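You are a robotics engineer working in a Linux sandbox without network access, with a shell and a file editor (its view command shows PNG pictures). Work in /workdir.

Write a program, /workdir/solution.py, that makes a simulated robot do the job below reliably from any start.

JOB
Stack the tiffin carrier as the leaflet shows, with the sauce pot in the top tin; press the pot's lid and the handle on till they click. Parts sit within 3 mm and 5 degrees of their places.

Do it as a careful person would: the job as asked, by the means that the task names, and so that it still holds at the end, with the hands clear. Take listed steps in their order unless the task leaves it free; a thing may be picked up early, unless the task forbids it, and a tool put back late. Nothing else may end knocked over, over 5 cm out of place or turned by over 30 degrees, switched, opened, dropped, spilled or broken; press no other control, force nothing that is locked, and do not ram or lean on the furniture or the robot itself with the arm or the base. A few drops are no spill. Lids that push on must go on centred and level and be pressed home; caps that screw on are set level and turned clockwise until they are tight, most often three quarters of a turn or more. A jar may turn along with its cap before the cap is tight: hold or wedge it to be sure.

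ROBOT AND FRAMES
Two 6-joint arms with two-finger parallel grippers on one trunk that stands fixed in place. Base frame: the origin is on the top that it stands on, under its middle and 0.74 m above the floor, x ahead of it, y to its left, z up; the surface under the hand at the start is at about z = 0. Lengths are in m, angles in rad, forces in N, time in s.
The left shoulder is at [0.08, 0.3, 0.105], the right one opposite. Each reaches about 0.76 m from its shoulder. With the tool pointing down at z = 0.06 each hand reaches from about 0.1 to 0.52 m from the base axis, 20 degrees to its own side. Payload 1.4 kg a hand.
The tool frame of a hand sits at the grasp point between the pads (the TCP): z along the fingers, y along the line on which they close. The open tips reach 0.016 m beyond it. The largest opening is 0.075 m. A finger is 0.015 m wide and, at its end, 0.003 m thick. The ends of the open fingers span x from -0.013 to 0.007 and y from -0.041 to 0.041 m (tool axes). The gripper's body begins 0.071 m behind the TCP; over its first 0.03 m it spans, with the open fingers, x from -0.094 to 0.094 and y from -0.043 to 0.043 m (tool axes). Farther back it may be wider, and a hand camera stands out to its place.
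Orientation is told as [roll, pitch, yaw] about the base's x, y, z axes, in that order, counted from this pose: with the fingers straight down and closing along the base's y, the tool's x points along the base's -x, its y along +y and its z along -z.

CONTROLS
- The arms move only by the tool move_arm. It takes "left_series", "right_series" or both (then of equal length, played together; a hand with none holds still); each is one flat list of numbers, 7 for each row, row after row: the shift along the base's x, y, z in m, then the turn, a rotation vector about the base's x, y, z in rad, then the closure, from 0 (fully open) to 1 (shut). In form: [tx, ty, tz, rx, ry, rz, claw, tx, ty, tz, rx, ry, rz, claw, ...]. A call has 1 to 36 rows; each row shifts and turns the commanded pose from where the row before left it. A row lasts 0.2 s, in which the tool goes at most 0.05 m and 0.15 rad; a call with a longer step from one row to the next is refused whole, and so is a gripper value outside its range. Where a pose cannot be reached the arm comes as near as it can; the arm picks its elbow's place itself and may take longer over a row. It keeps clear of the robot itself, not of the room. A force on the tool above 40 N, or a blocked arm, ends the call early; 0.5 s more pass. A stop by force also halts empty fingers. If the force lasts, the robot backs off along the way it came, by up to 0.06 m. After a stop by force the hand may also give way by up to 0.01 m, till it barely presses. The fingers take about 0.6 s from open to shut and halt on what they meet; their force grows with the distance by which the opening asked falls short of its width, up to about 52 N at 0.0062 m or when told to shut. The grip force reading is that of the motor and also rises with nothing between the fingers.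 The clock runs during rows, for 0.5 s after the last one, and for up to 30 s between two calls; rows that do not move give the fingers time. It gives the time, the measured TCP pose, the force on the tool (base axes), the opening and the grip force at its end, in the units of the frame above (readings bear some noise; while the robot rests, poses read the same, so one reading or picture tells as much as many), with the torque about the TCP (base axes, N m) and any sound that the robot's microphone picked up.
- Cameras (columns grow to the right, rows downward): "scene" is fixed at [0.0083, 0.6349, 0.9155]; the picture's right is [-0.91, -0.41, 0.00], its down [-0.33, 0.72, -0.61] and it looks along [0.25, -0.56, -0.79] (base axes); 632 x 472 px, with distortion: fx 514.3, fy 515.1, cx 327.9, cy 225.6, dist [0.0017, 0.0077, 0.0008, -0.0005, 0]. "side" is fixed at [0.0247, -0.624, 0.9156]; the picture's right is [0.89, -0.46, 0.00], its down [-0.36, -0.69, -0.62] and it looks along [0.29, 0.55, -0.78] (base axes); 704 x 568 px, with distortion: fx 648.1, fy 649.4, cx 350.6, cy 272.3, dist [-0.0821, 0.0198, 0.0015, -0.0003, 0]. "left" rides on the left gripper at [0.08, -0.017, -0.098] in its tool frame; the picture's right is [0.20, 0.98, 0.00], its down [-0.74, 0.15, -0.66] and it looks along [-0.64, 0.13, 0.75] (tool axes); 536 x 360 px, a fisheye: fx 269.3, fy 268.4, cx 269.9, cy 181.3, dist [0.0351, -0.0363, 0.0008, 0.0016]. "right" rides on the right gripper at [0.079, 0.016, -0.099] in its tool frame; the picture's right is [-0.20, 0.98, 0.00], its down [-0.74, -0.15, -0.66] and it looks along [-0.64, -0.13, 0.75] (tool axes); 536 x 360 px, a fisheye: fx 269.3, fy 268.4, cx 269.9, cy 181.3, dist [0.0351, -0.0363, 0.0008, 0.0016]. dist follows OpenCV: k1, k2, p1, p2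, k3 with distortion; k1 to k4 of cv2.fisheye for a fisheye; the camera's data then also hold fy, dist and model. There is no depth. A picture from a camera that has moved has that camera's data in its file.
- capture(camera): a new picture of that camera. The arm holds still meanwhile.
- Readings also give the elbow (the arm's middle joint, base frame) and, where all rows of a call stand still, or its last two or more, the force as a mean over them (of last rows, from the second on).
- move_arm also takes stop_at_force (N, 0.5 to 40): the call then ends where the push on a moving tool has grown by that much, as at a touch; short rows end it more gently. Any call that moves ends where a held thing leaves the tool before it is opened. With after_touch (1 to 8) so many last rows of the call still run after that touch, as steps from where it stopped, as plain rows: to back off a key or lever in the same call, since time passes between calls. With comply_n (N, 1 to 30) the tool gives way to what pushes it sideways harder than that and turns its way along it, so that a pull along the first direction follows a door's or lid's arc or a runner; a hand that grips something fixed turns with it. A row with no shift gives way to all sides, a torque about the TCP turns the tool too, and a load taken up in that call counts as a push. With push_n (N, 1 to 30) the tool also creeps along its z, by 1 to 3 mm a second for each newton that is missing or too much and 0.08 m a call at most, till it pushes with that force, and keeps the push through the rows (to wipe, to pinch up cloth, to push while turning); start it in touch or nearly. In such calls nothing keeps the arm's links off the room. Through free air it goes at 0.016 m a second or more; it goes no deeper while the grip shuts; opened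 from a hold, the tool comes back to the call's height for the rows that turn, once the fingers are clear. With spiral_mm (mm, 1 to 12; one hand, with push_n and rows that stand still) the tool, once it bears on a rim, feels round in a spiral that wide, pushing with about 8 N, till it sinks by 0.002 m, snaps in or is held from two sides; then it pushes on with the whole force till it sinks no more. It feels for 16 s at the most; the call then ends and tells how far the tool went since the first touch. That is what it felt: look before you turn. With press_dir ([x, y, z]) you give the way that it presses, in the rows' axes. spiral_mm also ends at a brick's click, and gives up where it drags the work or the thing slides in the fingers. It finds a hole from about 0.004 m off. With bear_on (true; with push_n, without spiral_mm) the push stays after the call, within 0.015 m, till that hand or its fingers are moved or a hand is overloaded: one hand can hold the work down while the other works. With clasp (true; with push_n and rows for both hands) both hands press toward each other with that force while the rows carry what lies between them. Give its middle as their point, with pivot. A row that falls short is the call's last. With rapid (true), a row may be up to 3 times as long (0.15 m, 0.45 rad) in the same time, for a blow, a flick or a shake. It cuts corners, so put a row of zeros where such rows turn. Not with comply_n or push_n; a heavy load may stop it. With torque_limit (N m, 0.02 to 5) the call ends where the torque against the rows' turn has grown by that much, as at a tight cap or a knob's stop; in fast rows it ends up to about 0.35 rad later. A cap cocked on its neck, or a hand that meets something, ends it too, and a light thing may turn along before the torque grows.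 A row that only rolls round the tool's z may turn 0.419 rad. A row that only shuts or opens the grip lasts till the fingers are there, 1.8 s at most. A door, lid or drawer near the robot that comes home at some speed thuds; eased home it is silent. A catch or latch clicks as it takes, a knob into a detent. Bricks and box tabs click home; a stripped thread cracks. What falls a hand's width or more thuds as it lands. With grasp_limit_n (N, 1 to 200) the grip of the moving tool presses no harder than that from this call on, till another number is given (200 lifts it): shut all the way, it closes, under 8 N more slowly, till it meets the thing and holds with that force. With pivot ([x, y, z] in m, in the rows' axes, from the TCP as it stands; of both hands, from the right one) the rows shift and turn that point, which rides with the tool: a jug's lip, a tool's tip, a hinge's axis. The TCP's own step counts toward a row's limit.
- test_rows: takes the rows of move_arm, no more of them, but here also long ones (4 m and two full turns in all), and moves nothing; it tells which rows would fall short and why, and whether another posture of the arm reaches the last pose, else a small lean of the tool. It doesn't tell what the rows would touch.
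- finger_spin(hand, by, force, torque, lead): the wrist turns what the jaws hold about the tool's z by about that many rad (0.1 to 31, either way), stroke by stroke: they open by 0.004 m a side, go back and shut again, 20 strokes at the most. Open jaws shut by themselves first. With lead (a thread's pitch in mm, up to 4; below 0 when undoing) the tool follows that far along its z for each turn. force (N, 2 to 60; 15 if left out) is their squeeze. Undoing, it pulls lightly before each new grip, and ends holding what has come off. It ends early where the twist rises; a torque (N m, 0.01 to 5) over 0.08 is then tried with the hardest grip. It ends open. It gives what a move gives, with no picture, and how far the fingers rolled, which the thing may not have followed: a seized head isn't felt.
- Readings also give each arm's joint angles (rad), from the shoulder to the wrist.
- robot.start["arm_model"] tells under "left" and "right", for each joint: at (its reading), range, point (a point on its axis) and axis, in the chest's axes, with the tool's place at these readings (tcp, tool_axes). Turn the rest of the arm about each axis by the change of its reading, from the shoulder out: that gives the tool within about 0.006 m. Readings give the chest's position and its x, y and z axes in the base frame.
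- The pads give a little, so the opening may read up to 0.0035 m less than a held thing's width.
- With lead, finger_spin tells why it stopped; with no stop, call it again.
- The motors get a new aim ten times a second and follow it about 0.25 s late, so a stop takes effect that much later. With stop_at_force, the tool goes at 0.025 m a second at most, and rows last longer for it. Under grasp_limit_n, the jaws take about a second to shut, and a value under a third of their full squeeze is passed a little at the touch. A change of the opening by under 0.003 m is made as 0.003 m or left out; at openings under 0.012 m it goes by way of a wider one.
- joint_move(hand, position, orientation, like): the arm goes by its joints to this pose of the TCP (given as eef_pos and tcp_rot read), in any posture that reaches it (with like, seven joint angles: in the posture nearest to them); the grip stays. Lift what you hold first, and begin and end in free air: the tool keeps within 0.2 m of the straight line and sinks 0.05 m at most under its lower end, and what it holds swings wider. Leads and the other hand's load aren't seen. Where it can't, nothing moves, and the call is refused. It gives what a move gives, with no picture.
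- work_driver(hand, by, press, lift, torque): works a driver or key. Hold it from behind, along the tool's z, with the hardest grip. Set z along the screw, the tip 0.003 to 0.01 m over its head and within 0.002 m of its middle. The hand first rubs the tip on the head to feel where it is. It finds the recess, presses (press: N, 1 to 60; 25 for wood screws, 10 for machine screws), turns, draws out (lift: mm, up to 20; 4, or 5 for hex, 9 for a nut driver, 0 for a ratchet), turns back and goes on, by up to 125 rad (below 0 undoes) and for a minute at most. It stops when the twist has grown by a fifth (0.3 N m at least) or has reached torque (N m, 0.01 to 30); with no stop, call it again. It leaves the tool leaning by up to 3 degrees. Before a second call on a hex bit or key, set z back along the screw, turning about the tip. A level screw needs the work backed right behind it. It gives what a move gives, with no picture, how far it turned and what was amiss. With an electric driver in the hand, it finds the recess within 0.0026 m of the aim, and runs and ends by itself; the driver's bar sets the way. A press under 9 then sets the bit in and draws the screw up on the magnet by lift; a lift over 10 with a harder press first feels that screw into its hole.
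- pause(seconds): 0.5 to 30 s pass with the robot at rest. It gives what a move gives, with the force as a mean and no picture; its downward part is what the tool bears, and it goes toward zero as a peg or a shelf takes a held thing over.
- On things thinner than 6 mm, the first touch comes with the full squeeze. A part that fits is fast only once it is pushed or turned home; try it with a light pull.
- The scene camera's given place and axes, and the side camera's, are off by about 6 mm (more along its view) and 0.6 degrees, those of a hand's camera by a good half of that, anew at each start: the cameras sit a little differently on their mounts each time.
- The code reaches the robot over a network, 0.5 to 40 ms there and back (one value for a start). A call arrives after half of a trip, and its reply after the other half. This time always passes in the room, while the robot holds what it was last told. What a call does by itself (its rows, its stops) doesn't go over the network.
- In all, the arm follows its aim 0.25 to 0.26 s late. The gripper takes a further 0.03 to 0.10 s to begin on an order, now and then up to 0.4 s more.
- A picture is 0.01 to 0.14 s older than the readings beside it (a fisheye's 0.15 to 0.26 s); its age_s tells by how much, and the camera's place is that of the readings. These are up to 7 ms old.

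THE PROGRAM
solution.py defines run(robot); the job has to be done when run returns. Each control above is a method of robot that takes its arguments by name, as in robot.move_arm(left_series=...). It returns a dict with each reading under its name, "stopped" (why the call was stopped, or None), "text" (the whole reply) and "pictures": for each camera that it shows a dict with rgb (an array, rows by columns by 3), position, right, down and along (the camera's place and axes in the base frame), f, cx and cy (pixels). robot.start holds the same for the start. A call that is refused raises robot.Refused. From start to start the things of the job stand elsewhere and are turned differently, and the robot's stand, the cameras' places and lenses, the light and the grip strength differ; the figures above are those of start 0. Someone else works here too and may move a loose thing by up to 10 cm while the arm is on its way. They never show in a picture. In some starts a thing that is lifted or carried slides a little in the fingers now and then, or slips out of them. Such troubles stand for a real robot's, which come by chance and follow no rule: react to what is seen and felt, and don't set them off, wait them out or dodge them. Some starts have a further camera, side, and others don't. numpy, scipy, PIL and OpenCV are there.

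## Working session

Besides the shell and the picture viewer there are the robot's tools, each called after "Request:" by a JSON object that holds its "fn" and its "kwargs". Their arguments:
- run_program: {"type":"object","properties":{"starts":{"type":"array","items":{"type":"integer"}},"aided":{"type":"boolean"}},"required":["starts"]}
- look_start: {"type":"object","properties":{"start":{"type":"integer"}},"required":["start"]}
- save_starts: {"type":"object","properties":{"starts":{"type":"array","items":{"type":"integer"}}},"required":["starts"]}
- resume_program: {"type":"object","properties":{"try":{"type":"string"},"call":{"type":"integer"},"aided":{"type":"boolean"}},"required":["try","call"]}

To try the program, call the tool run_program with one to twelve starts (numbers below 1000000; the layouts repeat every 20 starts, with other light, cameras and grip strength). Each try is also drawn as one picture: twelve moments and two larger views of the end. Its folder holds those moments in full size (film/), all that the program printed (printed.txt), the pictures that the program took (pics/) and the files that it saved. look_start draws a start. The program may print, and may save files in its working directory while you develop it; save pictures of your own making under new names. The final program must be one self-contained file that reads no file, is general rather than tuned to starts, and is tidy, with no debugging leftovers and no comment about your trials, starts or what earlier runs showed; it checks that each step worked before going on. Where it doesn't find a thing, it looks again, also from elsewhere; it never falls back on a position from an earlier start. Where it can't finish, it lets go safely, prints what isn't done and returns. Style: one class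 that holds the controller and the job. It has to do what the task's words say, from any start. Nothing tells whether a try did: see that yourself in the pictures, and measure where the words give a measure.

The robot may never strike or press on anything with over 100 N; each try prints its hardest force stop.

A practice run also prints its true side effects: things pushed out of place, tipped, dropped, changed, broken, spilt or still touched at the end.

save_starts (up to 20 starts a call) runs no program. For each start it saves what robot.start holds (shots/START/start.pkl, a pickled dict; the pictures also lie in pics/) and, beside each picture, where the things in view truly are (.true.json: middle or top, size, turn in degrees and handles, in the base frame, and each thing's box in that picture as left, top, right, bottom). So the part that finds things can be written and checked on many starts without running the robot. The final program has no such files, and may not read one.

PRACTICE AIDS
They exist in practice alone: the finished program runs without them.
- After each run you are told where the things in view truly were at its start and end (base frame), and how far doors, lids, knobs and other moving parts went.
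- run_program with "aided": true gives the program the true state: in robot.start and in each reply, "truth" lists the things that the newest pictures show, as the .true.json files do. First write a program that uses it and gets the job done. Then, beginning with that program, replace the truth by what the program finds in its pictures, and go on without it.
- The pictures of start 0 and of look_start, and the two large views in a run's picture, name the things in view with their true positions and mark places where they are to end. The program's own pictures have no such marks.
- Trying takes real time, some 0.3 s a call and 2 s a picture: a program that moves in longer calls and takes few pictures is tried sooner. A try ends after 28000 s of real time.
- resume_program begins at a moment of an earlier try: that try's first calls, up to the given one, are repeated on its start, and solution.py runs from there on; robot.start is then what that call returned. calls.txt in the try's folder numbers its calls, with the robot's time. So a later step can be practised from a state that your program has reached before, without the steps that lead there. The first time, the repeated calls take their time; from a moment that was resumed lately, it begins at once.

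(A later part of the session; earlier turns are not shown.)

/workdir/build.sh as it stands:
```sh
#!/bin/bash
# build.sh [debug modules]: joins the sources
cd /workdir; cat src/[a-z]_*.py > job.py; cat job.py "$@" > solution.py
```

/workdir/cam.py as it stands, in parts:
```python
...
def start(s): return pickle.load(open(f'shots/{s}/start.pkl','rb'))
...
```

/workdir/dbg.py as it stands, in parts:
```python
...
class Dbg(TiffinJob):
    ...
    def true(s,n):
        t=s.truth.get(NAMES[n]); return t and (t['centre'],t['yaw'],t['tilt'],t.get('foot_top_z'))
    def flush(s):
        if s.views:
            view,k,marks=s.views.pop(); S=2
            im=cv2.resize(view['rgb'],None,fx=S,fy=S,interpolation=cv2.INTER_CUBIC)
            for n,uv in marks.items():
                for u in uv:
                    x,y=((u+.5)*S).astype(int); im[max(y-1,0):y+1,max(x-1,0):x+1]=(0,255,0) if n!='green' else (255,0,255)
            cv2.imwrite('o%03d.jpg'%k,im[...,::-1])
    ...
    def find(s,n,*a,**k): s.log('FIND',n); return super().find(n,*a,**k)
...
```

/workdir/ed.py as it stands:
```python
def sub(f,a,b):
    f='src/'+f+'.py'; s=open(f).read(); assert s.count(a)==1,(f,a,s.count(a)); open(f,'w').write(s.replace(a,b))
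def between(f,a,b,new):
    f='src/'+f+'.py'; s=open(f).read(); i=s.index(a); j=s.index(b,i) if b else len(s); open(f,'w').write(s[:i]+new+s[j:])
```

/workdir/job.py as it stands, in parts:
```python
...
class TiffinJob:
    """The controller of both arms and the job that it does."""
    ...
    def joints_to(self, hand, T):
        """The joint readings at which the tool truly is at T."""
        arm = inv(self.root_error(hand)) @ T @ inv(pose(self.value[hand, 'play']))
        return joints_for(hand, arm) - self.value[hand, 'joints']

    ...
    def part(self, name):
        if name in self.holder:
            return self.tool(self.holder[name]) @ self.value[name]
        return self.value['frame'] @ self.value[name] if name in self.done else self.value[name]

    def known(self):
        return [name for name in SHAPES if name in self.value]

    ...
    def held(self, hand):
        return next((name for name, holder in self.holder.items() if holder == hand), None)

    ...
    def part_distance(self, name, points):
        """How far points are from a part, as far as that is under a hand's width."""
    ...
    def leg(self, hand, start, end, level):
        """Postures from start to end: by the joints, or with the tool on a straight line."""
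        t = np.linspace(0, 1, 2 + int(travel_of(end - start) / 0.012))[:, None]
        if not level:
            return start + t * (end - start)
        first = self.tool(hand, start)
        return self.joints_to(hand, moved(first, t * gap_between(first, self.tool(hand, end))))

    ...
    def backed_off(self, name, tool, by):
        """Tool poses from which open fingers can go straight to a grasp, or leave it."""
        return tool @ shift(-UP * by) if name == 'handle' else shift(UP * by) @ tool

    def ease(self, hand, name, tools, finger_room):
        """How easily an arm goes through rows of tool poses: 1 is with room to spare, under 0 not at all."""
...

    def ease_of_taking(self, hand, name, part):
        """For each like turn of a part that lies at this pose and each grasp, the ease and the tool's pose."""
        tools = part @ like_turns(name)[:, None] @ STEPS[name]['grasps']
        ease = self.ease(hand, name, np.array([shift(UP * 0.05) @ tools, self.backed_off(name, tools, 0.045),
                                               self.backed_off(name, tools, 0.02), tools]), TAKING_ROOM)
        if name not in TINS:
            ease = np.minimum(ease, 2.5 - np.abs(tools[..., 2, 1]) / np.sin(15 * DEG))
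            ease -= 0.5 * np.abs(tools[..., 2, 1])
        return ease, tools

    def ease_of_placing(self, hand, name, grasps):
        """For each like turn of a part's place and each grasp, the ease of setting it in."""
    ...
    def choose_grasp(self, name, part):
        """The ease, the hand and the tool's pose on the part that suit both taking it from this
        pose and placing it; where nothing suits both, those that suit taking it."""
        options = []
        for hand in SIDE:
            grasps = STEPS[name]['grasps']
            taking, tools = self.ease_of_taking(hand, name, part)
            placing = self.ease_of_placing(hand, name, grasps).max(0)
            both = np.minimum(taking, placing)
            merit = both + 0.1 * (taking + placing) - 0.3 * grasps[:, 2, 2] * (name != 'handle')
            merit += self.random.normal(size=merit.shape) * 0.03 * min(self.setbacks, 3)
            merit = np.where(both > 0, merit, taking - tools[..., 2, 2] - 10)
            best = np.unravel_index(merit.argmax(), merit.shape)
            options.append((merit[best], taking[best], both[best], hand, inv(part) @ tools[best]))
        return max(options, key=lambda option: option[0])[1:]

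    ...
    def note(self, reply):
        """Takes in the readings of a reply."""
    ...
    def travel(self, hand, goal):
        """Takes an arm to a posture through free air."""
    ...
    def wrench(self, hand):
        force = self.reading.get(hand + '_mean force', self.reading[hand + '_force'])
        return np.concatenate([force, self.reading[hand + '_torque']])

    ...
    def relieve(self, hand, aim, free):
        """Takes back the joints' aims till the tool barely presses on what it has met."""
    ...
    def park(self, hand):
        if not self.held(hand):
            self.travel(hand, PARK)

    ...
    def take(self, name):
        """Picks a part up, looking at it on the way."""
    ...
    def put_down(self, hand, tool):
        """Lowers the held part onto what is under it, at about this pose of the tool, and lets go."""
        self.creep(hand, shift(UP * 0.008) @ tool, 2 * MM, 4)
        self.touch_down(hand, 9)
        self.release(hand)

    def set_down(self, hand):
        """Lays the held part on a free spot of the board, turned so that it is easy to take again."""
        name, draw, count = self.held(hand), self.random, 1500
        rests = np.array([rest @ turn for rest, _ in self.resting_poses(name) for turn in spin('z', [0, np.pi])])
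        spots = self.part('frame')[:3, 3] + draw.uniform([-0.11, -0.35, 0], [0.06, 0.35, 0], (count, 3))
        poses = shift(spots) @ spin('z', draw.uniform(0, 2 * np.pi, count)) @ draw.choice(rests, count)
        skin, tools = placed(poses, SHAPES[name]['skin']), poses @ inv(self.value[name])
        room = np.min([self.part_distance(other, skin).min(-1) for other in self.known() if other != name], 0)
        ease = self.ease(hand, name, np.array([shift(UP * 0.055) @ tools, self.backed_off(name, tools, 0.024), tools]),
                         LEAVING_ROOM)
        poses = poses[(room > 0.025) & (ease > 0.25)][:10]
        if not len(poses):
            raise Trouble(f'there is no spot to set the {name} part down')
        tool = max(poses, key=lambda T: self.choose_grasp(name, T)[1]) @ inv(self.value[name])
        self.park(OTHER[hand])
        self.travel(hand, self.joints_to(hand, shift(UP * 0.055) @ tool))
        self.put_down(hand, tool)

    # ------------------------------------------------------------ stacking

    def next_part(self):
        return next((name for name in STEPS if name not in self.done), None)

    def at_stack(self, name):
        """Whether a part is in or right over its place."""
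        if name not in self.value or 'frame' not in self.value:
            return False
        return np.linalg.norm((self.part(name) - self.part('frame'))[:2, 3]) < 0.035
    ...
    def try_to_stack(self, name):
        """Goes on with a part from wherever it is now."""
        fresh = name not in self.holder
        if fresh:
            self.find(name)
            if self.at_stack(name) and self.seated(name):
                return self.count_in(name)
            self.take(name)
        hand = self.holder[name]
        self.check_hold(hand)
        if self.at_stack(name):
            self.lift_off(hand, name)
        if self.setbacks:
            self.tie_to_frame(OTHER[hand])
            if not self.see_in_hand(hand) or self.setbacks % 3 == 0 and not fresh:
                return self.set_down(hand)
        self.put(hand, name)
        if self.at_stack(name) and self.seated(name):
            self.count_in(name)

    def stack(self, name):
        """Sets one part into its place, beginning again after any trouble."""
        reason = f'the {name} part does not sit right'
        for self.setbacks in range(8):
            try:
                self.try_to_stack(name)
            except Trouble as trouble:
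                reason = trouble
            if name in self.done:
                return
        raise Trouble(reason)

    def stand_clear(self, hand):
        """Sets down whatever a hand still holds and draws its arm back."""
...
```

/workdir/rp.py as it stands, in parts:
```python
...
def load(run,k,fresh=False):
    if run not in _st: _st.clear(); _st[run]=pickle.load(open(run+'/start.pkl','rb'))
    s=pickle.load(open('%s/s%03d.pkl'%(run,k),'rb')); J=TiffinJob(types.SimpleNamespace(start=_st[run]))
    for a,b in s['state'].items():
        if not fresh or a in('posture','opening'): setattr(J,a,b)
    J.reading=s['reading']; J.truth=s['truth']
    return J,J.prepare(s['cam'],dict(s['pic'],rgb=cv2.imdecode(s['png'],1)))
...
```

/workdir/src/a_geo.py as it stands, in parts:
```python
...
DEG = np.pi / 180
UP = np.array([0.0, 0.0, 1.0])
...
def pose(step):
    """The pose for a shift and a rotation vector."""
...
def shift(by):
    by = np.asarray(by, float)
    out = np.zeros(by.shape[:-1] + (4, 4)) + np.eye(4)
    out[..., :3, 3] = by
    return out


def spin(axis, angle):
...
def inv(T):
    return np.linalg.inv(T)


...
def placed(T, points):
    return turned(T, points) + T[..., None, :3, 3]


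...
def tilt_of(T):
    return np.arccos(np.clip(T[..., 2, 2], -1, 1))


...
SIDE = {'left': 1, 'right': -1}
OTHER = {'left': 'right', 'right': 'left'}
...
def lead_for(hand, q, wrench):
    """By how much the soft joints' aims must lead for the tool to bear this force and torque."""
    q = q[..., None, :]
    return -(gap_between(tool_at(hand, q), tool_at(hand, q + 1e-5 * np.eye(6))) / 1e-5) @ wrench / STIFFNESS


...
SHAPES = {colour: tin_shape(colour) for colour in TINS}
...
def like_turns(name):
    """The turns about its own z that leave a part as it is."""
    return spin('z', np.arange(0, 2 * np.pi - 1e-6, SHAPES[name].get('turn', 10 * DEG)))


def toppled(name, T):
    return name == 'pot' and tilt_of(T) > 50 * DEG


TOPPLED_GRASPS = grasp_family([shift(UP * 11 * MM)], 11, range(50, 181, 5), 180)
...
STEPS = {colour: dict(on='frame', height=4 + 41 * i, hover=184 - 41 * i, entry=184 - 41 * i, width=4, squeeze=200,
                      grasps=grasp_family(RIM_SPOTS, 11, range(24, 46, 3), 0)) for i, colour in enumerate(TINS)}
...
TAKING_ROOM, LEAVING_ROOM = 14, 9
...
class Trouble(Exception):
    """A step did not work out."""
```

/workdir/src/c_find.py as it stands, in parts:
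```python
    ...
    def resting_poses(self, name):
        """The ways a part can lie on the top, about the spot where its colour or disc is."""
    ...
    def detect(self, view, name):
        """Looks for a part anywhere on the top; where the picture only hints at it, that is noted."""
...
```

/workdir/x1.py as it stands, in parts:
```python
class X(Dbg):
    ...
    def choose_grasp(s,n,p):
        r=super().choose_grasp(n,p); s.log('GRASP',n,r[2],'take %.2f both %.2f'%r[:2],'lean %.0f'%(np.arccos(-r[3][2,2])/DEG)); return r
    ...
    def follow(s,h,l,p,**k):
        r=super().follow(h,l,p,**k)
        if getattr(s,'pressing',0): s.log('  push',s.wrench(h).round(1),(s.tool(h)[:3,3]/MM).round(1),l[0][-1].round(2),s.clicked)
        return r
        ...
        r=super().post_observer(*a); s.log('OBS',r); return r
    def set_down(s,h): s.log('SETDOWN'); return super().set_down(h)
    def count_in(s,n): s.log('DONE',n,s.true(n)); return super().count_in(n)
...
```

View /workdir/v/a.png

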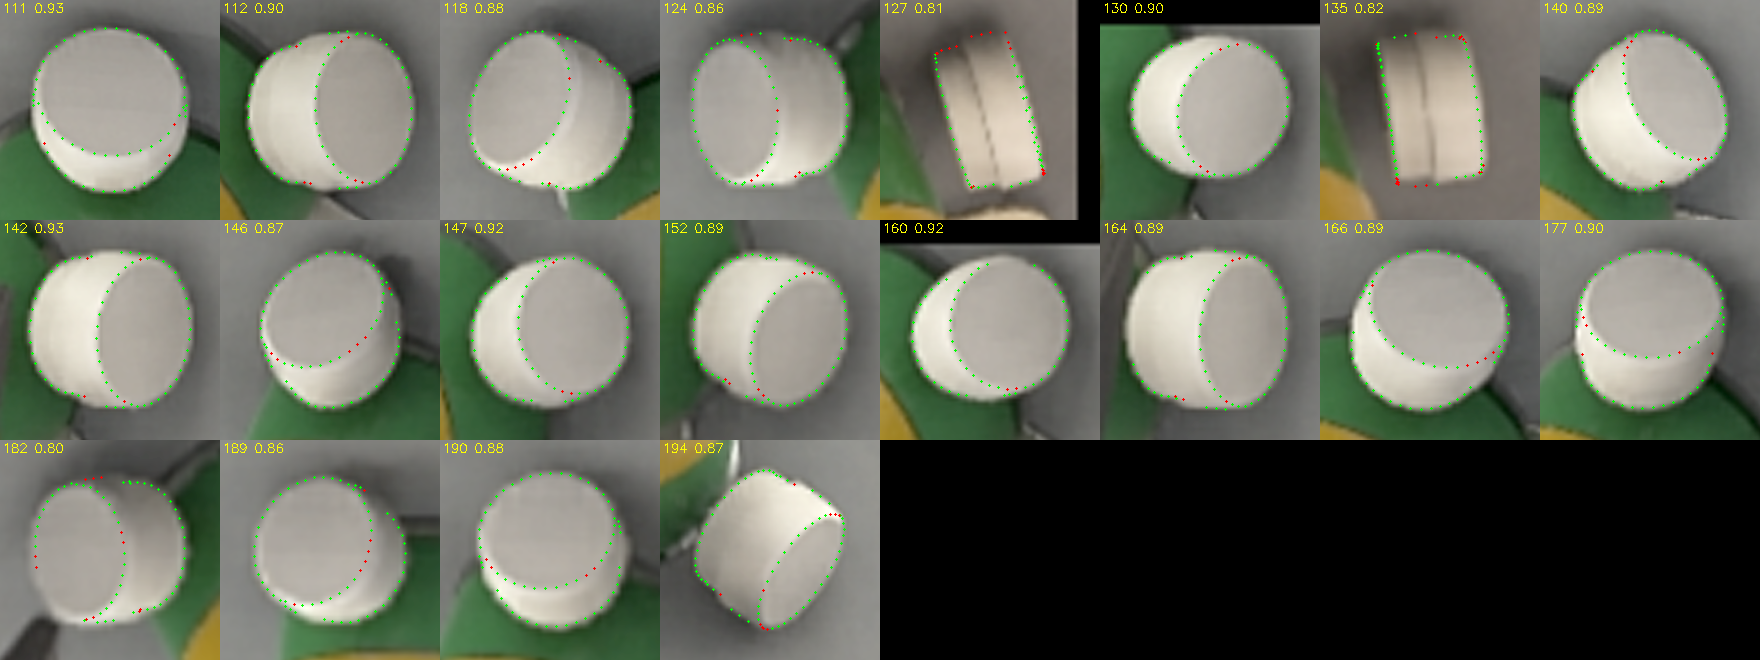

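```bash
cd /workdir && export OMP_NUM_THREADS=1 && cat > e1.py <<'E'
from ed import *
between('d_plan','''    def ease_of_taking(''','''        ease = self.ease(hand, name, np.array([shift(UP * 0.05)''','''    def ease_of_taking(self, hand, name, part, grasps):
        """For each like turn of a part that lies at this pose and each grasp, the ease and the tool's pose."""
        tools = part @ like_turns(name)[:, None] @ grasps
''')
between('d_plan','''        options = []
        for hand in SIDE:
            grasps =''','''            best = np.unravel''','''        options, fallen = [], toppled(name, part)
        grasps = TOPPLED_GRASPS if fallen else STEPS[name]['grasps']
        for hand in SIDE:
            taking, tools = self.ease_of_taking(hand, name, part, grasps)
            placing = -1 if fallen else self.ease_of_placing(hand, name, grasps).max(0)
            both = np.minimum(taking, placing)
            merit = both + 0.1 * (taking + placing) - 0.3 * grasps[:, 2, 2] * (name != 'handle')
            alone = taking.clip(None, 0.3) + 0.3 * tilt_of(grasps) if fallen else taking - tools[..., 2, 2]
            merit = np.where(both > 0, merit, alone - 10)
            merit += self.random.normal(size=merit.shape) * 0.03 * min(self.setbacks, 3)
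''')
between('g_job','''    def set_down(''','''    # ------------------------------------------------------------ stacking''','''    def set_down(self, hand):
        """Lays the held part on a free spot of the board, turned so that it is easy to take again.
        A pot that cannot be held upright there is set on its edge, as nearly upright as can be."""
        name, draw, count = self.held(hand), self.random, 4000
        skin, grasp = SHAPES[name]['skin'], inv(self.value[name])
        rests = np.array([rest @ turn for rest, _ in self.resting_poses(name) for turn in spin('z', [0, np.pi])])
        if name == 'pot':
            rests = pose(np.arange(-120, 121, 5)[:, None] * DEG * np.append([0, 0, 0], grasp[:3, 1]))
        rests = shift(-placed(rests, skin)[..., 2].min(-1)[:, None] * UP) @ rests
        spots = self.part('frame')[:3, 3] + draw.uniform([-0.12, -0.35, 0], [0.06, 0.35, 0], (count, 3))
        poses = shift(spots) @ spin('z', draw.uniform(0, 2 * np.pi, count)) @ draw.choice(rests, count)
        room = np.min([self.part_distance(other, placed(poses, skin)).min(-1)
                       for other in self.known() if other != name], 0)
        poses = poses[room > (0.06 if name == 'pot' else 0.025)]
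        tools = poses @ grasp
        tools = np.array([shift(UP * 0.055) @ tools, self.backed_off(name, tools, 0.024), tools])
        poses = poses[self.ease(hand, name, tools, LEAVING_ROOM) > 0.15]
        if not len(poses):
            raise Trouble(f'there is no spot to set the {name} part down')
        if name == 'pot':
            poses = poses[tilt_of(poses) < tilt_of(poses).min() + 7 * DEG]
        tool = max(poses[:10], key=lambda T: self.choose_grasp(name, T)[1]) @ grasp
        self.park(OTHER[hand])
        self.travel(hand, self.joints_to(hand, shift(UP * 0.055) @ tool))
        self.put_down(hand, tool)

''')
sub('g_job','''                return self.count_in(name)
            self.take(name)
''','''                return self.count_in(name)
            if toppled(name, self.part(name)):
                self.find(name)
                self.take(name)
                return self.set_down(self.holder[name])
            self.take(name)
''')
E
python e1.py; cat > x3.py <<'E'
def run(robot):
    J=X(robot)
    s=pickle.load(open(RESUME,'rb')); st=pickle.load(open(RESUME.rsplit('/',1)[0]+'/start.pkl','rb'))
    pickle.dump(st,open('start.pkl','wb'))
    import types
    K=TiffinJob(types.SimpleNamespace(start=st)); J.lenses,J.mount,J.balance=K.lenses,K.mount,K.balance
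    for a,b in s['state'].items(): setattr(J,a,b)
    J.truth=s['truth']; J.robot.n=s['call']; J.clicked=set(J.done)
    try:
        for name in STEPS:
            if name not in J.done: J.stack(name)
            if name==UNTIL: break
        for h in SIDE: J.stand_clear(h)
    except Trouble as e: print('GAVE UP',e)
    finally:
        J.flush(); print(*[l.strip()[:90] for l in open('log.txt') if 'TROUBLE' in l or 'heard' in l or 'SETDOWN' in l][:14],sep='\n'); print(J.robot.n,'calls')
E
echo "RESUME='/workdir/runs/016_start309/s111.pkl'; UNTIL='pot'" > x4.py; ./build.sh dbg.py x1.py x3.py x4.py; cat > t2.py <<'E'
from rp import *
J,v=load('runs/016_start309',111); J.setbacks=1
J.value.pop('pot'); J.detect(v,'pot'); t0=time.time()
r=J.choose_grasp('pot',J.part('pot')); print(r[:3],np.arccos(-r[3][2,2])/DEG,(J.part('pot')@r[3]).round(2),time.time()-t0)
s=pickle.load(open('runs/016_start309/s111.pkl','rb')); print(s['call'])
E
python t2.py; sed -n 574,578p runs/016_start309/calls.txt
```

```text
(np.float64(0.6082849354392155), np.float64(-1.0), 'right') 110.0 [[ 0.67 -0.59  0.44  0.34]
 [-0.7  -0.7   0.14  0.05]
 [ 0.22 -0.41 -0.88  0.04]
 [ 0.    0.    0.    1.  ]] 0.7399625778198242
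576
574 869.5 s move_arm
575 870.5 s pause
576 870.6 s capture
577 876.2 s move_arm
578 877.2 s pause
```

Request:
{"fn": "resume_program", "kwargs": {"try": "016_start309", "call": 576, "aided": true}}

```text
start 309: the program crashed; ended at 871 s after 0 calls; force stops 0; side effects: none; picture: runs/021_start309/film.png
truly, at the start (base frame, m): green tiffin tin middle [0.439, -0.364, 0.031], turned 175.0 degrees; yellow tiffin tin middle [0.21, 0.206, 0.028], turned -97.0 degrees; blue tiffin tin middle [0.235, -0.01, 0.031], turned 112.0 degrees; pink tiffin tin middle [0.512, 0.308, 0.031], turned 17.0 degrees; white sauce pot middle [0.335, 0.392, 0.022], turned -74.0 degrees; cream tiffin cover middle [0.47, 0.165, 0.022], turned -90.0 degrees; red pot lid middle [0.311, -0.336, 0.016], turned -89.0 degrees; tiffin handle middle [0.324, -0.22, 0.019], turned -71.0 degrees; tiffin frame middle [0.405, 0.0, 0.113], turned -90.0 degrees; grey drying board middle [0.385, 0.0, 0.004], turned -90.0 degrees; label feeder middle [0.321, -0.65, 0.038], turned -90.0 degrees; delivery label middle [0.295, -0.65, 0.075], turned -90.0 degrees; tiffin carrier leaflet middle [0.637, 0.0, 0.133], turned -90.0 degrees
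truly, at the end (base frame, m): green tiffin tin middle [0.406, 0.0, 0.035], turned -90.0 degrees; yellow tiffin tin middle [0.405, 0.0, 0.076], turned -91.0 degrees; blue tiffin tin middle [0.405, -0.001, 0.117], turned 89.0 degrees; pink tiffin tin middle [0.406, 0.0, 0.158], turned -90.0 degrees; white sauce pot middle [0.337, 0.045, 0.03], turned -126.0 degrees; cream tiffin cover middle [0.47, 0.165, 0.022], turned -90.0 degrees; red pot lid middle [0.311, -0.336, 0.016], turned -89.0 degrees; tiffin handle middle [0.324, -0.22, 0.019], turned -71.0 degrees; grey drying board middle [0.385, 0.0, 0.004], turned -90.0 degrees; tiffin frame middle [0.405, 0.0, 0.113], turned -90.0 degrees; tiffin carrier leaflet middle [0.637, 0.0, 0.133], turned -90.0 degrees; delivery label middle [0.295, -0.65, 0.075], turned -90.0 degrees; label feeder middle [0.321, -0.65, 0.038], turned -90.0 degrees; prawn dumpling pack middle [0.125, -0.665, 0.02], turned -87.0 degrees
truly, parts that move: brown carton left top flap turns from 90 (shut) to 0 (open) degrees: 0 at the start, 0 to 0 on the way, 0 at the end; brown carton left wall turns from 90 (shut) to 0 (open) degrees: 2 at the start, 2 to 2 on the way, 2 at the end; brown carton front top flap turns from 90 (shut) to 0 (open) degrees: 0 at the start, 0 to 0 on the way, 0 at the end
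Traceback (most recent call last):
  File "solution.py", line 1898, in run
    J=X(robot)
  File "solution.py", line 1831, in __init__
    super().__init__(Spy(robot,s)); pickle.dump(robot.start,open('start.pkl','wb'))
    ~~~~~~~~~~~~~~~~^^^^^^^^^^^^^^
  File "solution.py", line 462, in __init__
    self.mount = {hand: inv(self.read_tool(hand)) @ camera_pose(self.lenses[hand]) for hand in SIDE}
                                                                ~~~~~~~~~~~^^^^^^
KeyError: 'right'
```

```bash
cd /workdir && export OMP_NUM_THREADS=1 && cat > x3.py <<'E'
def run(robot):
    s=pickle.load(open(RESUME,'rb')); st=pickle.load(open(RESUME.rsplit('/',1)[0]+'/start.pkl','rb'))
    now=robot.start; robot.start=st
    J=X(robot); J.reading=s['reading']
    for a,b in s['state'].items(): setattr(J,a,b)
    J.truth=s['truth']; J.robot.n=s['call']; J.clicked=set(J.done)
    try:
        for name in STEPS:
            if name not in J.done: J.stack(name)
            if name==UNTIL: break
        for h in SIDE: J.stand_clear(h)
    except Trouble as e: print('GAVE UP',e)
    finally:
        J.flush(); print(*[l.strip()[:90] for l in open('log.txt') if 'TROUBLE' in l or 'heard' in l or 'SETDOWN' in l][:14],sep='\n'); print(J.robot.n,'calls')
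E
./build.sh dbg.py x1.py x3.py x4.py; python -c "import ast;ast.parse(open('solution.py').read())"; cat x4.py
```

```text
RESUME='/workdir/runs/016_start309/s111.pkl'; UNTIL='pot'
```

Request:
{"fn": "resume_program", "kwargs": {"try": "016_start309", "call": 576, "aided": true}}

```text
start 309: the program ran to its end; ended at 1462 s after 344 calls; force stops 0; side effects: none; picture: runs/022_start309/film.png
truly, at the start (base frame, m): green tiffin tin middle [0.439, -0.364, 0.031], turned 175.0 degrees; yellow tiffin tin middle [0.21, 0.206, 0.028], turned -97.0 degrees; blue tiffin tin middle [0.235, -0.01, 0.031], turned 112.0 degrees; pink tiffin tin middle [0.512, 0.308, 0.031], turned 17.0 degrees; white sauce pot middle [0.335, 0.392, 0.022], turned -74.0 degrees; cream tiffin cover middle [0.47, 0.165, 0.022], turned -90.0 degrees; red pot lid middle [0.311, -0.336, 0.016], turned -89.0 degrees; tiffin handle middle [0.324, -0.22, 0.019], turned -71.0 degrees; tiffin frame middle [0.405, 0.0, 0.113], turned -90.0 degrees; grey drying board middle [0.385, 0.0, 0.004], turned -90.0 degrees; label feeder middle [0.321, -0.65, 0.038], turned -90.0 degrees; delivery label middle [0.295, -0.65, 0.075], turned -90.0 degrees; tiffin carrier leaflet middle [0.637, 0.0, 0.133], turned -90.0 degrees
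truly, at the end (base frame, m): green tiffin tin middle [0.406, 0.0, 0.035], turned -90.0 degrees; yellow tiffin tin middle [0.405, 0.0, 0.076], turned -91.0 degrees; blue tiffin tin middle [0.405, -0.001, 0.117], turned 89.0 degrees; pink tiffin tin middle [0.406, 0.0, 0.158], turned -90.0 degrees; white sauce pot middle [0.405, -0.001, 0.156], turned -48.0 degrees; cream tiffin cover middle [0.47, 0.165, 0.022], turned -90.0 degrees; red pot lid middle [0.311, -0.336, 0.016], turned -89.0 degrees; tiffin handle middle [0.324, -0.22, 0.019], turned -71.0 degrees; delivery label middle [0.295, -0.65, 0.075], turned -90.0 degrees; tiffin frame middle [0.405, 0.0, 0.113], turned -90.0 degrees; grey drying board middle [0.385, 0.0, 0.004], turned -90.0 degrees; label feeder middle [0.321, -0.65, 0.038], turned -90.0 degrees; prawn dumpling pack middle [0.125, -0.665, 0.02], turned -87.0 degrees
[661|100] TROUBLE the pot part is not to be found
[708|163] SETDOWN
[708|168] TROUBLE the right arm finds no clear way
[713|186] SETDOWN
[787|288] SETDOWN
920 calls
```

```bash
cd /workdir; grep -n " pot \|PIC\|FIND\|TROUBLE\|SETDOWN\|GRASP\|GAP\|BLOCK\|DONE\|!" runs/022_start309/log.txt | cut -c1-110 | awk '{printf "%s%s", $0, (/PIC/? " " : "\n")}' | sed 's/[0-9]*:\[[0-9|]*\]//g' | cut -c1-330 | head -70
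```

```text
 FIND pot
 PIC 1 left  PIC 2 left  PIC 3 scene  PIC 4 side  PIC 5 right  PIC 6 left  PIC 7 right  PIC 8 left  PIC 9 scene  PIC 10 side  PIC 11 right  PIC 12 left  PIC 13 left  PIC 14 right  PIC 15 scene  PIC 16 side  PIC 17 left  PIC 18 left  PIC 19 right  PIC 20 left  PIC 21 scene  PIC 22 side  PIC 23 right  PIC 24 right  TROUBLE the pot
 FIND pot
 PIC 25 right  PIC 26 left       NEW pot sup 0.89 sh 0.71 e[10.   6.4 -0.3] t96/100
 FIND pot
 PIC 27 left       pot sup 0.81 sh 0.71 sur 6 e[9.4 6.8 0.3] t96/100
 GRASP pot right take 0.57 both -1.00 lean 110
 PIC 28 right       pot sup 0.66 sh 0.68 sur 19 e[9.7 6.5 0.3] t97/100
 PIC 29 right       pot sup 0.70 sh 0.64 sur 24 e[9.5 6.5 0.5] t97/100
   GAP 0.0419 force 18 [1.1 0.5 0.7]
 PIC 30 right       pot sup 0.59 sh 0.57 sur 3 e[10.   8.6 -1.8] t99/100
 SETDOWN
 GRASP pot right take 0.45 both -1.00 lean 60
 TROUBLE the right arm finds no clear way
 PIC 31 left  PIC 32 right       pot sup 0.56 sh 0.57 sur 0 e[ 9.9  8.8 -2.4] t99/100
 SETDOWN
 GRASP pot right take 0.90 both -1.00 lean 55
 FIND pot
 PIC 33 right       pot sup 0.79 sh 0.71 sur 23 e[4.5 6.7 1.4] t86/86
 FIND pot
 PIC 34 right       pot sup 0.87 sh 0.71 sur 14 e[5.1 6.7 2. ] t87/86
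 GRASP pot right take 0.76 both -1.00 lean 65
 PIC 35 right       pot sup 0.81 sh 0.62 sur 47 e[2.9 7.8 8.8] t86/86
 PIC 36 right       pot sup 0.73 sh 0.71 sur 9 e[3.8 8.2 7.7] t86/86
   GAP 0.0407 force 18 [-0.1  0.1 -0.3]
 PIC 37 right       pot sup 0.79 sh 0.51 sur 3 e[3.8 8.  4.3] t86/86
 SETDOWN
 GRASP pot left take 0.80 both 0.38 lean 30
 GRASP pot right take 0.82 both 0.30 lean 35
 GRASP pot left take 0.88 both 0.38 lean 30
 GRASP pot left take 0.82 both 0.38 lean 30
 GRASP pot left take 0.79 both 0.38 lean 30
 FIND pot
 PIC 38 left       pot sup 0.95 sh 0.73 sur 63 e[8.3 8.2 1.9] t2/0
 GRASP pot left take 0.97 both 0.33 lean 30
 PIC 39 left       pot sup 0.89 sh 0.73 sur 12 e[9.4 8.7 2.2] t1/0
 PIC 40 left       pot sup 0.93 sh 0.72 sur 14 e[9.5 8.8 1.9] t1/0
   GAP 0.0380 force 18 [-1.2 -0.6 -0.1]
 PIC 41 left       pot sup 0.91 sh 0.53 sur 4 e[12.6  8.5 -1.1] t0/1
 PIC 42 right  PIC 43 left       pot sup 0.90 sh 0.53 sur 0 e[13.1  8.6 -0.7] t0/1
 PIC 44 right       pot sup 0.62 sh 0.49 sur 14 e[8.8 8.5 0.8] t1/0
 PIC 45 left       pot sup 0.76 sh 0.53 sur 3 e[8.4 8.7 0.1] t1/0
 PIC 46 right       pot sup 0.57 sh 0.50 sur 13 e[9.7 9.4 0.2] t1/1
 PIC 47 left       pot sup 0.78 sh 0.53 sur 1 e[9.6 9.4 0.1] t1/1
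   off pot h50: 1.4 -2.0 t0.4 [-0.2 -0.6  0. ] ([0.403, -0.001, 0.203], -48.0, 1) ([0.405, 0.0, 0
 PIC 48 right       pot sup 0.63 sh 0.34 sur 7 e[ 9.6  9.4 -1.8] t0/1
 PIC 49 left       pot sup 0.91 sh 0.46 sur 3 e[ 9.6  9.4 -1.8] t0/1
   off pot h16: 1.4 -1.0 t0.2 [ 0.4 -0.2 -0.1] ([0.403, 0.0, 0.171], -49.0, 1) ([0.405, 0.0, 0.11
 PIC 50 right       pot sup 0.62 sh 0.27 sur 4 e[ 9.6  8.  -1.3] t0/1
 PIC 51 left       pot sup 0.90 sh 0.47 sur 1 e[ 9.5  8.2 -1.1] t0/1
   off pot h16: 1.1 -2.4 t0.3 [ 0.7 -0.2  0.2] ([0.404, 0.001, 0.169], -48.0, 1) ([0.405, 0.0, 0.
 PIC 52 right  PIC 53 left       pot sup 0.82 sh 0.26 sur 0 e[ 9.6  7.7 -1.2] t1/0
   off pot h0: 2.1 -0.1 t0.8 [ 1.3 -0.5  1.6] ([0.405, -0.002, 0.156], -48.0, 0) ([0.405, 0.0, 0.
 PIC 54 right  PIC 55 left       pot sup 0.74 sh 0.62 sur 1 e[ 9.5  7.9 -0.3] t1/0
   off pot h0: 1.8 0.8 t1.0 ([0.405, -0.001, 0.156], -48.0, 0) ([0.405, 0.0, 0.113], -90.0)
 DONE pot ([0.405, -0.001, 0.156], -48.0, 0, [0.142, 0.169])
```

```bash
cd /workdir && grep -n -B16 -A8 "PRESS" runs/016_start301/log.txt | tail -25 | cut -c1-170
```

```text
692-[749|1653]   off handle h17: 0.9 0.3 t0.2 [-0.6 -0.4 -0.7] ([0.406, 0.101, 0.25], 90.0, 0) ([0.405, 0.1, 0.113], -89.0)
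693-[760|1680]   creep 11 [ 0.  -0.1  1.9  0.3 -0.2  0.3] [-0.2 -0.5 -1.3]
694-[766|1693] PIC 151 left
695-[766|1693]      cover sup 0.93 sh 0.67 sur 1 e[ 5.8 -3.2  0.5] t0/0
696-[766|1693]      handle sup 0.58 sh 0.73 sur 2 e[ 6.4 -2.6 -0. ] y0.5 t0/0
697-[767|1694] PIC 152 right
698-[767|1695]      cover sup 0.85 sh 0.54 sur 2 e[ 5.9 -3.3  0.4] t0/0
699-[767|1695]      handle sup 0.78 sh 0.55 sur 3 e[ 6.1 -2.   0.5] y0.4 t0/0
700-[767|1695]   off handle h2: 0.7 -0.3 t0.1 [-0.6  0.6  0.4] ([0.405, 0.1, 0.235], 90.0, 0) ([0.405, 0.1, 0.113], -89.0)
701-[769|1705]   push [ 0.   0.3  5.3 -0.1  0.2 -0. ] [399.4  94.6 253.6] [ 1.2   0.4   1.82 -0.53  0.97 -1.51] {'lid'}
702-[771|1713]   push [ 0.   0.6  9.3  0.  -0.1  0. ] [399.5  95.2 251.5] [ 1.2   0.42  1.84 -0.46  0.97 -1.49] {'lid'}
703-[773|1720]   push [-0.4  0.8 13.6 -0.1 -0.3  0. ] [399.5  96.1 249.2] [ 1.2   0.45  1.87 -0.4   0.96 -1.47] {'lid'}
704-[775|1728]   push [-0.5  0.5 17.4 -0.  -0.2 -0. ] [399.1  96.7 247. ] [ 1.2   0.47  1.89 -0.34  0.96 -1.46] {'lid'}
705-[776|1734]    ! move_arm {'heard': 'snap'}
706-[777|1736]   push [-1.1  0.3 20.9  0.1 -0.3  0. ] [398.7  98.  242.1] [ 1.2   0.5   1.91 -0.27  0.95 -1.44] {'handle', 'lid'}
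707-[779|1746]   push [-1.1 -1.1  2.9  0.  -0.1  0. ] [399.2  95.5 251.9] [ 1.2   0.39  1.81 -0.55  0.96 -1.52] {'handle', 'lid'}
708:[779|1746] PRESS {'handle', 'lid'}
709-[780|1747] PIC 153 left
710-[780|1747]      cover sup 0.92 sh 0.67 sur 1 e[ 5.9 -3.   0.4] t0/0
711-[780|1747]      handle sup 0.61 sh 0.74 sur 1 e[ 6.1 -1.5 -0.2] y0.6 t1/0
712-[781|1749] PIC 154 right
713-[781|1749]      cover sup 0.80 sh 0.44 sur 5 e[ 5.8 -2.7  0.3] t0/0
714-[781|1749]      handle sup 0.80 sh 0.55 sur 6 e[ 5.9 -1.2  0. ] y0.8 t0/0
715-[790|1763]   creep 7 [ 0.3  0.5 -0.8 -0.3  0.  -0.1] [-0.1 -0.3  0.4]
716-[791|1764] PIC 155 left
```

```bash
cd /workdir && cat > x5.py <<'E'
RESUME='/workdir/runs/016_start301/s154.pkl'
def run(robot):
    s=pickle.load(open(RESUME,'rb')); st=pickle.load(open(RESUME.rsplit('/',1)[0]+'/start.pkl','rb'))
    robot.start=st
    J=X(robot); J.reading=s['reading']
    for a,b in s['state'].items(): setattr(J,a,b)
    J.truth=s['truth']; J.robot.n=s['call']; h=J.holder['handle']
    J.note(J.robot.pause(seconds=0.5)); free=np.zeros(6)
    for x,F in ((0,32),(0.04,26),(-0.04,26),(0,-8),(0.04,-6),(-0.04,-6)):
        aim=J.posture[h]; felt=J.wrench(h)-free
        p=placed(J.part('handle'),np.array([[x,0,0]]))[0]
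        push=np.concatenate([UP,np.cross(p-J.tool(h)[:3,3],UP)])
        for force in np.linspace(0,F,5)[1:]:
            last,aim=aim,aim+lead_for(h,J.posture[h],force*push-felt)
            J.follow(h,[J.leg(h,last,aim,False)],0.006)
            felt=force*push+(J.wrench(h)-free-force*push)*0.7
        J.robot.capture(camera=OTHER[h])
        print(x,F,J.wrench(h).round(1),J.true('handle'),J.true('frame')[:3])
        J.relieve(h,aim,free)
    print(*[l.strip()[:90] for l in open('log.txt') if '!' in l][:14],sep='\n')
E
./build.sh dbg.py x1.py x5.py; sed -n 779,782p runs/016_start301/calls.txt
```

```text
779 1200.6 s pause
780 1200.6 s capture
781 1201.1 s capture
782 1202.9 s move_arm
```

Request:
{"fn": "resume_program", "kwargs": {"try": "016_start301", "call": 781, "aided": true}}

```text
start 301: the program ran to its end; ended at 1313 s after 76 calls; force stops 0; side effects: tiffin handle is still touched; picture: runs/023_start301/film.png
truly, at the start (base frame, m): green tiffin tin middle [0.352, -0.288, 0.031], turned 81.0 degrees; yellow tiffin tin middle [0.252, 0.303, 0.031], turned 58.0 degrees; blue tiffin tin middle [0.24, 0.084, 0.031], turned -1.0 degrees; pink tiffin tin middle [0.508, 0.47, 0.031], turned -147.0 degrees; white sauce pot middle [0.351, 0.516, 0.022], turned 63.0 degrees; cream tiffin cover middle [0.47, 0.265, 0.022], turned -90.0 degrees; red pot lid middle [0.321, -0.161, 0.016], turned -176.0 degrees; tiffin handle middle [0.359, -0.07, 0.019], turned -33.0 degrees; tiffin frame middle [0.405, 0.1, 0.113], turned -90.0 degrees; grey drying board middle [0.385, 0.1, 0.004], turned -90.0 degrees; label feeder middle [0.321, -0.55, 0.038], turned -90.0 degrees; delivery label middle [0.295, -0.55, 0.075], turned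 -90.0 degrees; tiffin carrier leaflet middle [0.641, 0.028, 0.133], turned -91.0 degrees
truly, at the end (base frame, m): green tiffin tin middle [0.406, 0.102, 0.035], turned 90.0 degrees; yellow tiffin tin middle [0.405, 0.101, 0.076], turned -90.0 degrees; blue tiffin tin middle [0.405, 0.101, 0.117], turned -90.0 degrees; pink tiffin tin middle [0.405, 0.101, 0.158], turned 89.0 degrees; white sauce pot middle [0.404, 0.1, 0.155], turned 6.0 degrees; cream tiffin cover middle [0.406, 0.102, 0.19], turned -117.0 degrees; red pot lid middle [0.404, 0.1, 0.166], turned -128.0 degrees; tiffin handle middle [0.405, 0.101, 0.234], turned 90.0 degrees; tiffin frame middle [0.405, 0.101, 0.113], turned -90.0 degrees; grey drying board middle [0.385, 0.1, 0.004], turned -90.0 degrees; tiffin carrier leaflet middle [0.641, 0.028, 0.133], turned -91.0 degrees
0 32 [-0.8 -2.3  2.9  0.  -0.2  0. ] ([0.405, 0.101, 0.234], 90.0, 0, [0.205, 0.262]) ([0.405, 0.101, 0.113], -89.0, 0)
0.04 26 [ 0.8  1.3 25.3 -0.7 -0.4  0. ] ([0.405, 0.101, 0.233], 90.0, 0, [0.205, 0.262]) ([0.405, 0.101, 0.113], -90.0, 0)
-0.04 26 [-1.2 -1.  26.2  0.9 -0.4  0.1] ([0.405, 0.101, 0.233], 90.0, 0, [0.205, 0.262]) ([0.405, 0.101, 0.113], -90.0, 0)
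0 -8 [ 1.  -0.2 -8.3  0.   0.  -0. ] ([0.405, 0.101, 0.234], 90.0, 0, [0.205, 0.262]) ([0.405, 0.101, 0.113], -90.0, 0)
0.04 -6 [-0.2 -0.3 -5.7  0.2  0.   0. ] ([0.405, 0.101, 0.234], 90.0, 0, [0.205, 0.262]) ([0.405, 0.101, 0.113], -90.0, 0)
-0.04 -6 [ 0.4 -0.1 -6.5 -0.2  0.1  0. ] ([0.405, 0.101, 0.234], 90.0, 0, [0.205, 0.262]) ([0.405, 0.101, 0.113], -90.0, 0)
[789|50]    ! move_arm {'stopped': 'stopped in row 12 (right hand): the arm was blocked; t
[790|53]    ! pause {'stops so far': 1}
[791|56]    ! pause {'stops so far': 1}
[792|59]    ! pause {'stops so far': 1}
[794|65]    ! move_arm {'stops so far': 1}
[795|68]    ! pause {'stops so far': 1}
[796|77]    ! move_arm {'stops so far': 1}
[797|80]    ! pause {'stops so far': 1}
[798|83]    ! pause {'stops so far': 1}
[799|90]    ! move_arm {'stops so far': 1}
[800|93]    ! pause {'stops so far': 1}
[801|100]    ! move_arm {'stops so far': 1}
[802|103]    ! pause {'stops so far': 1}
[803|110]    ! move_arm {'stops so far': 1}
```

```bash
cd /workdir && export OMP_NUM_THREADS=1 && python - <<'E'
from ed import *
sub('g_job','for self.setbacks in range(8):','for self.setbacks in range(10):')
E
./build.sh dbg.py x1.py; rm -rf runs/00[0-9]_* runs/01[0-4]_* 2>/dev/null; df -h /workdir | tail -1
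```

```text
/dev/vda        252G  3.5G   78G   5% /
```

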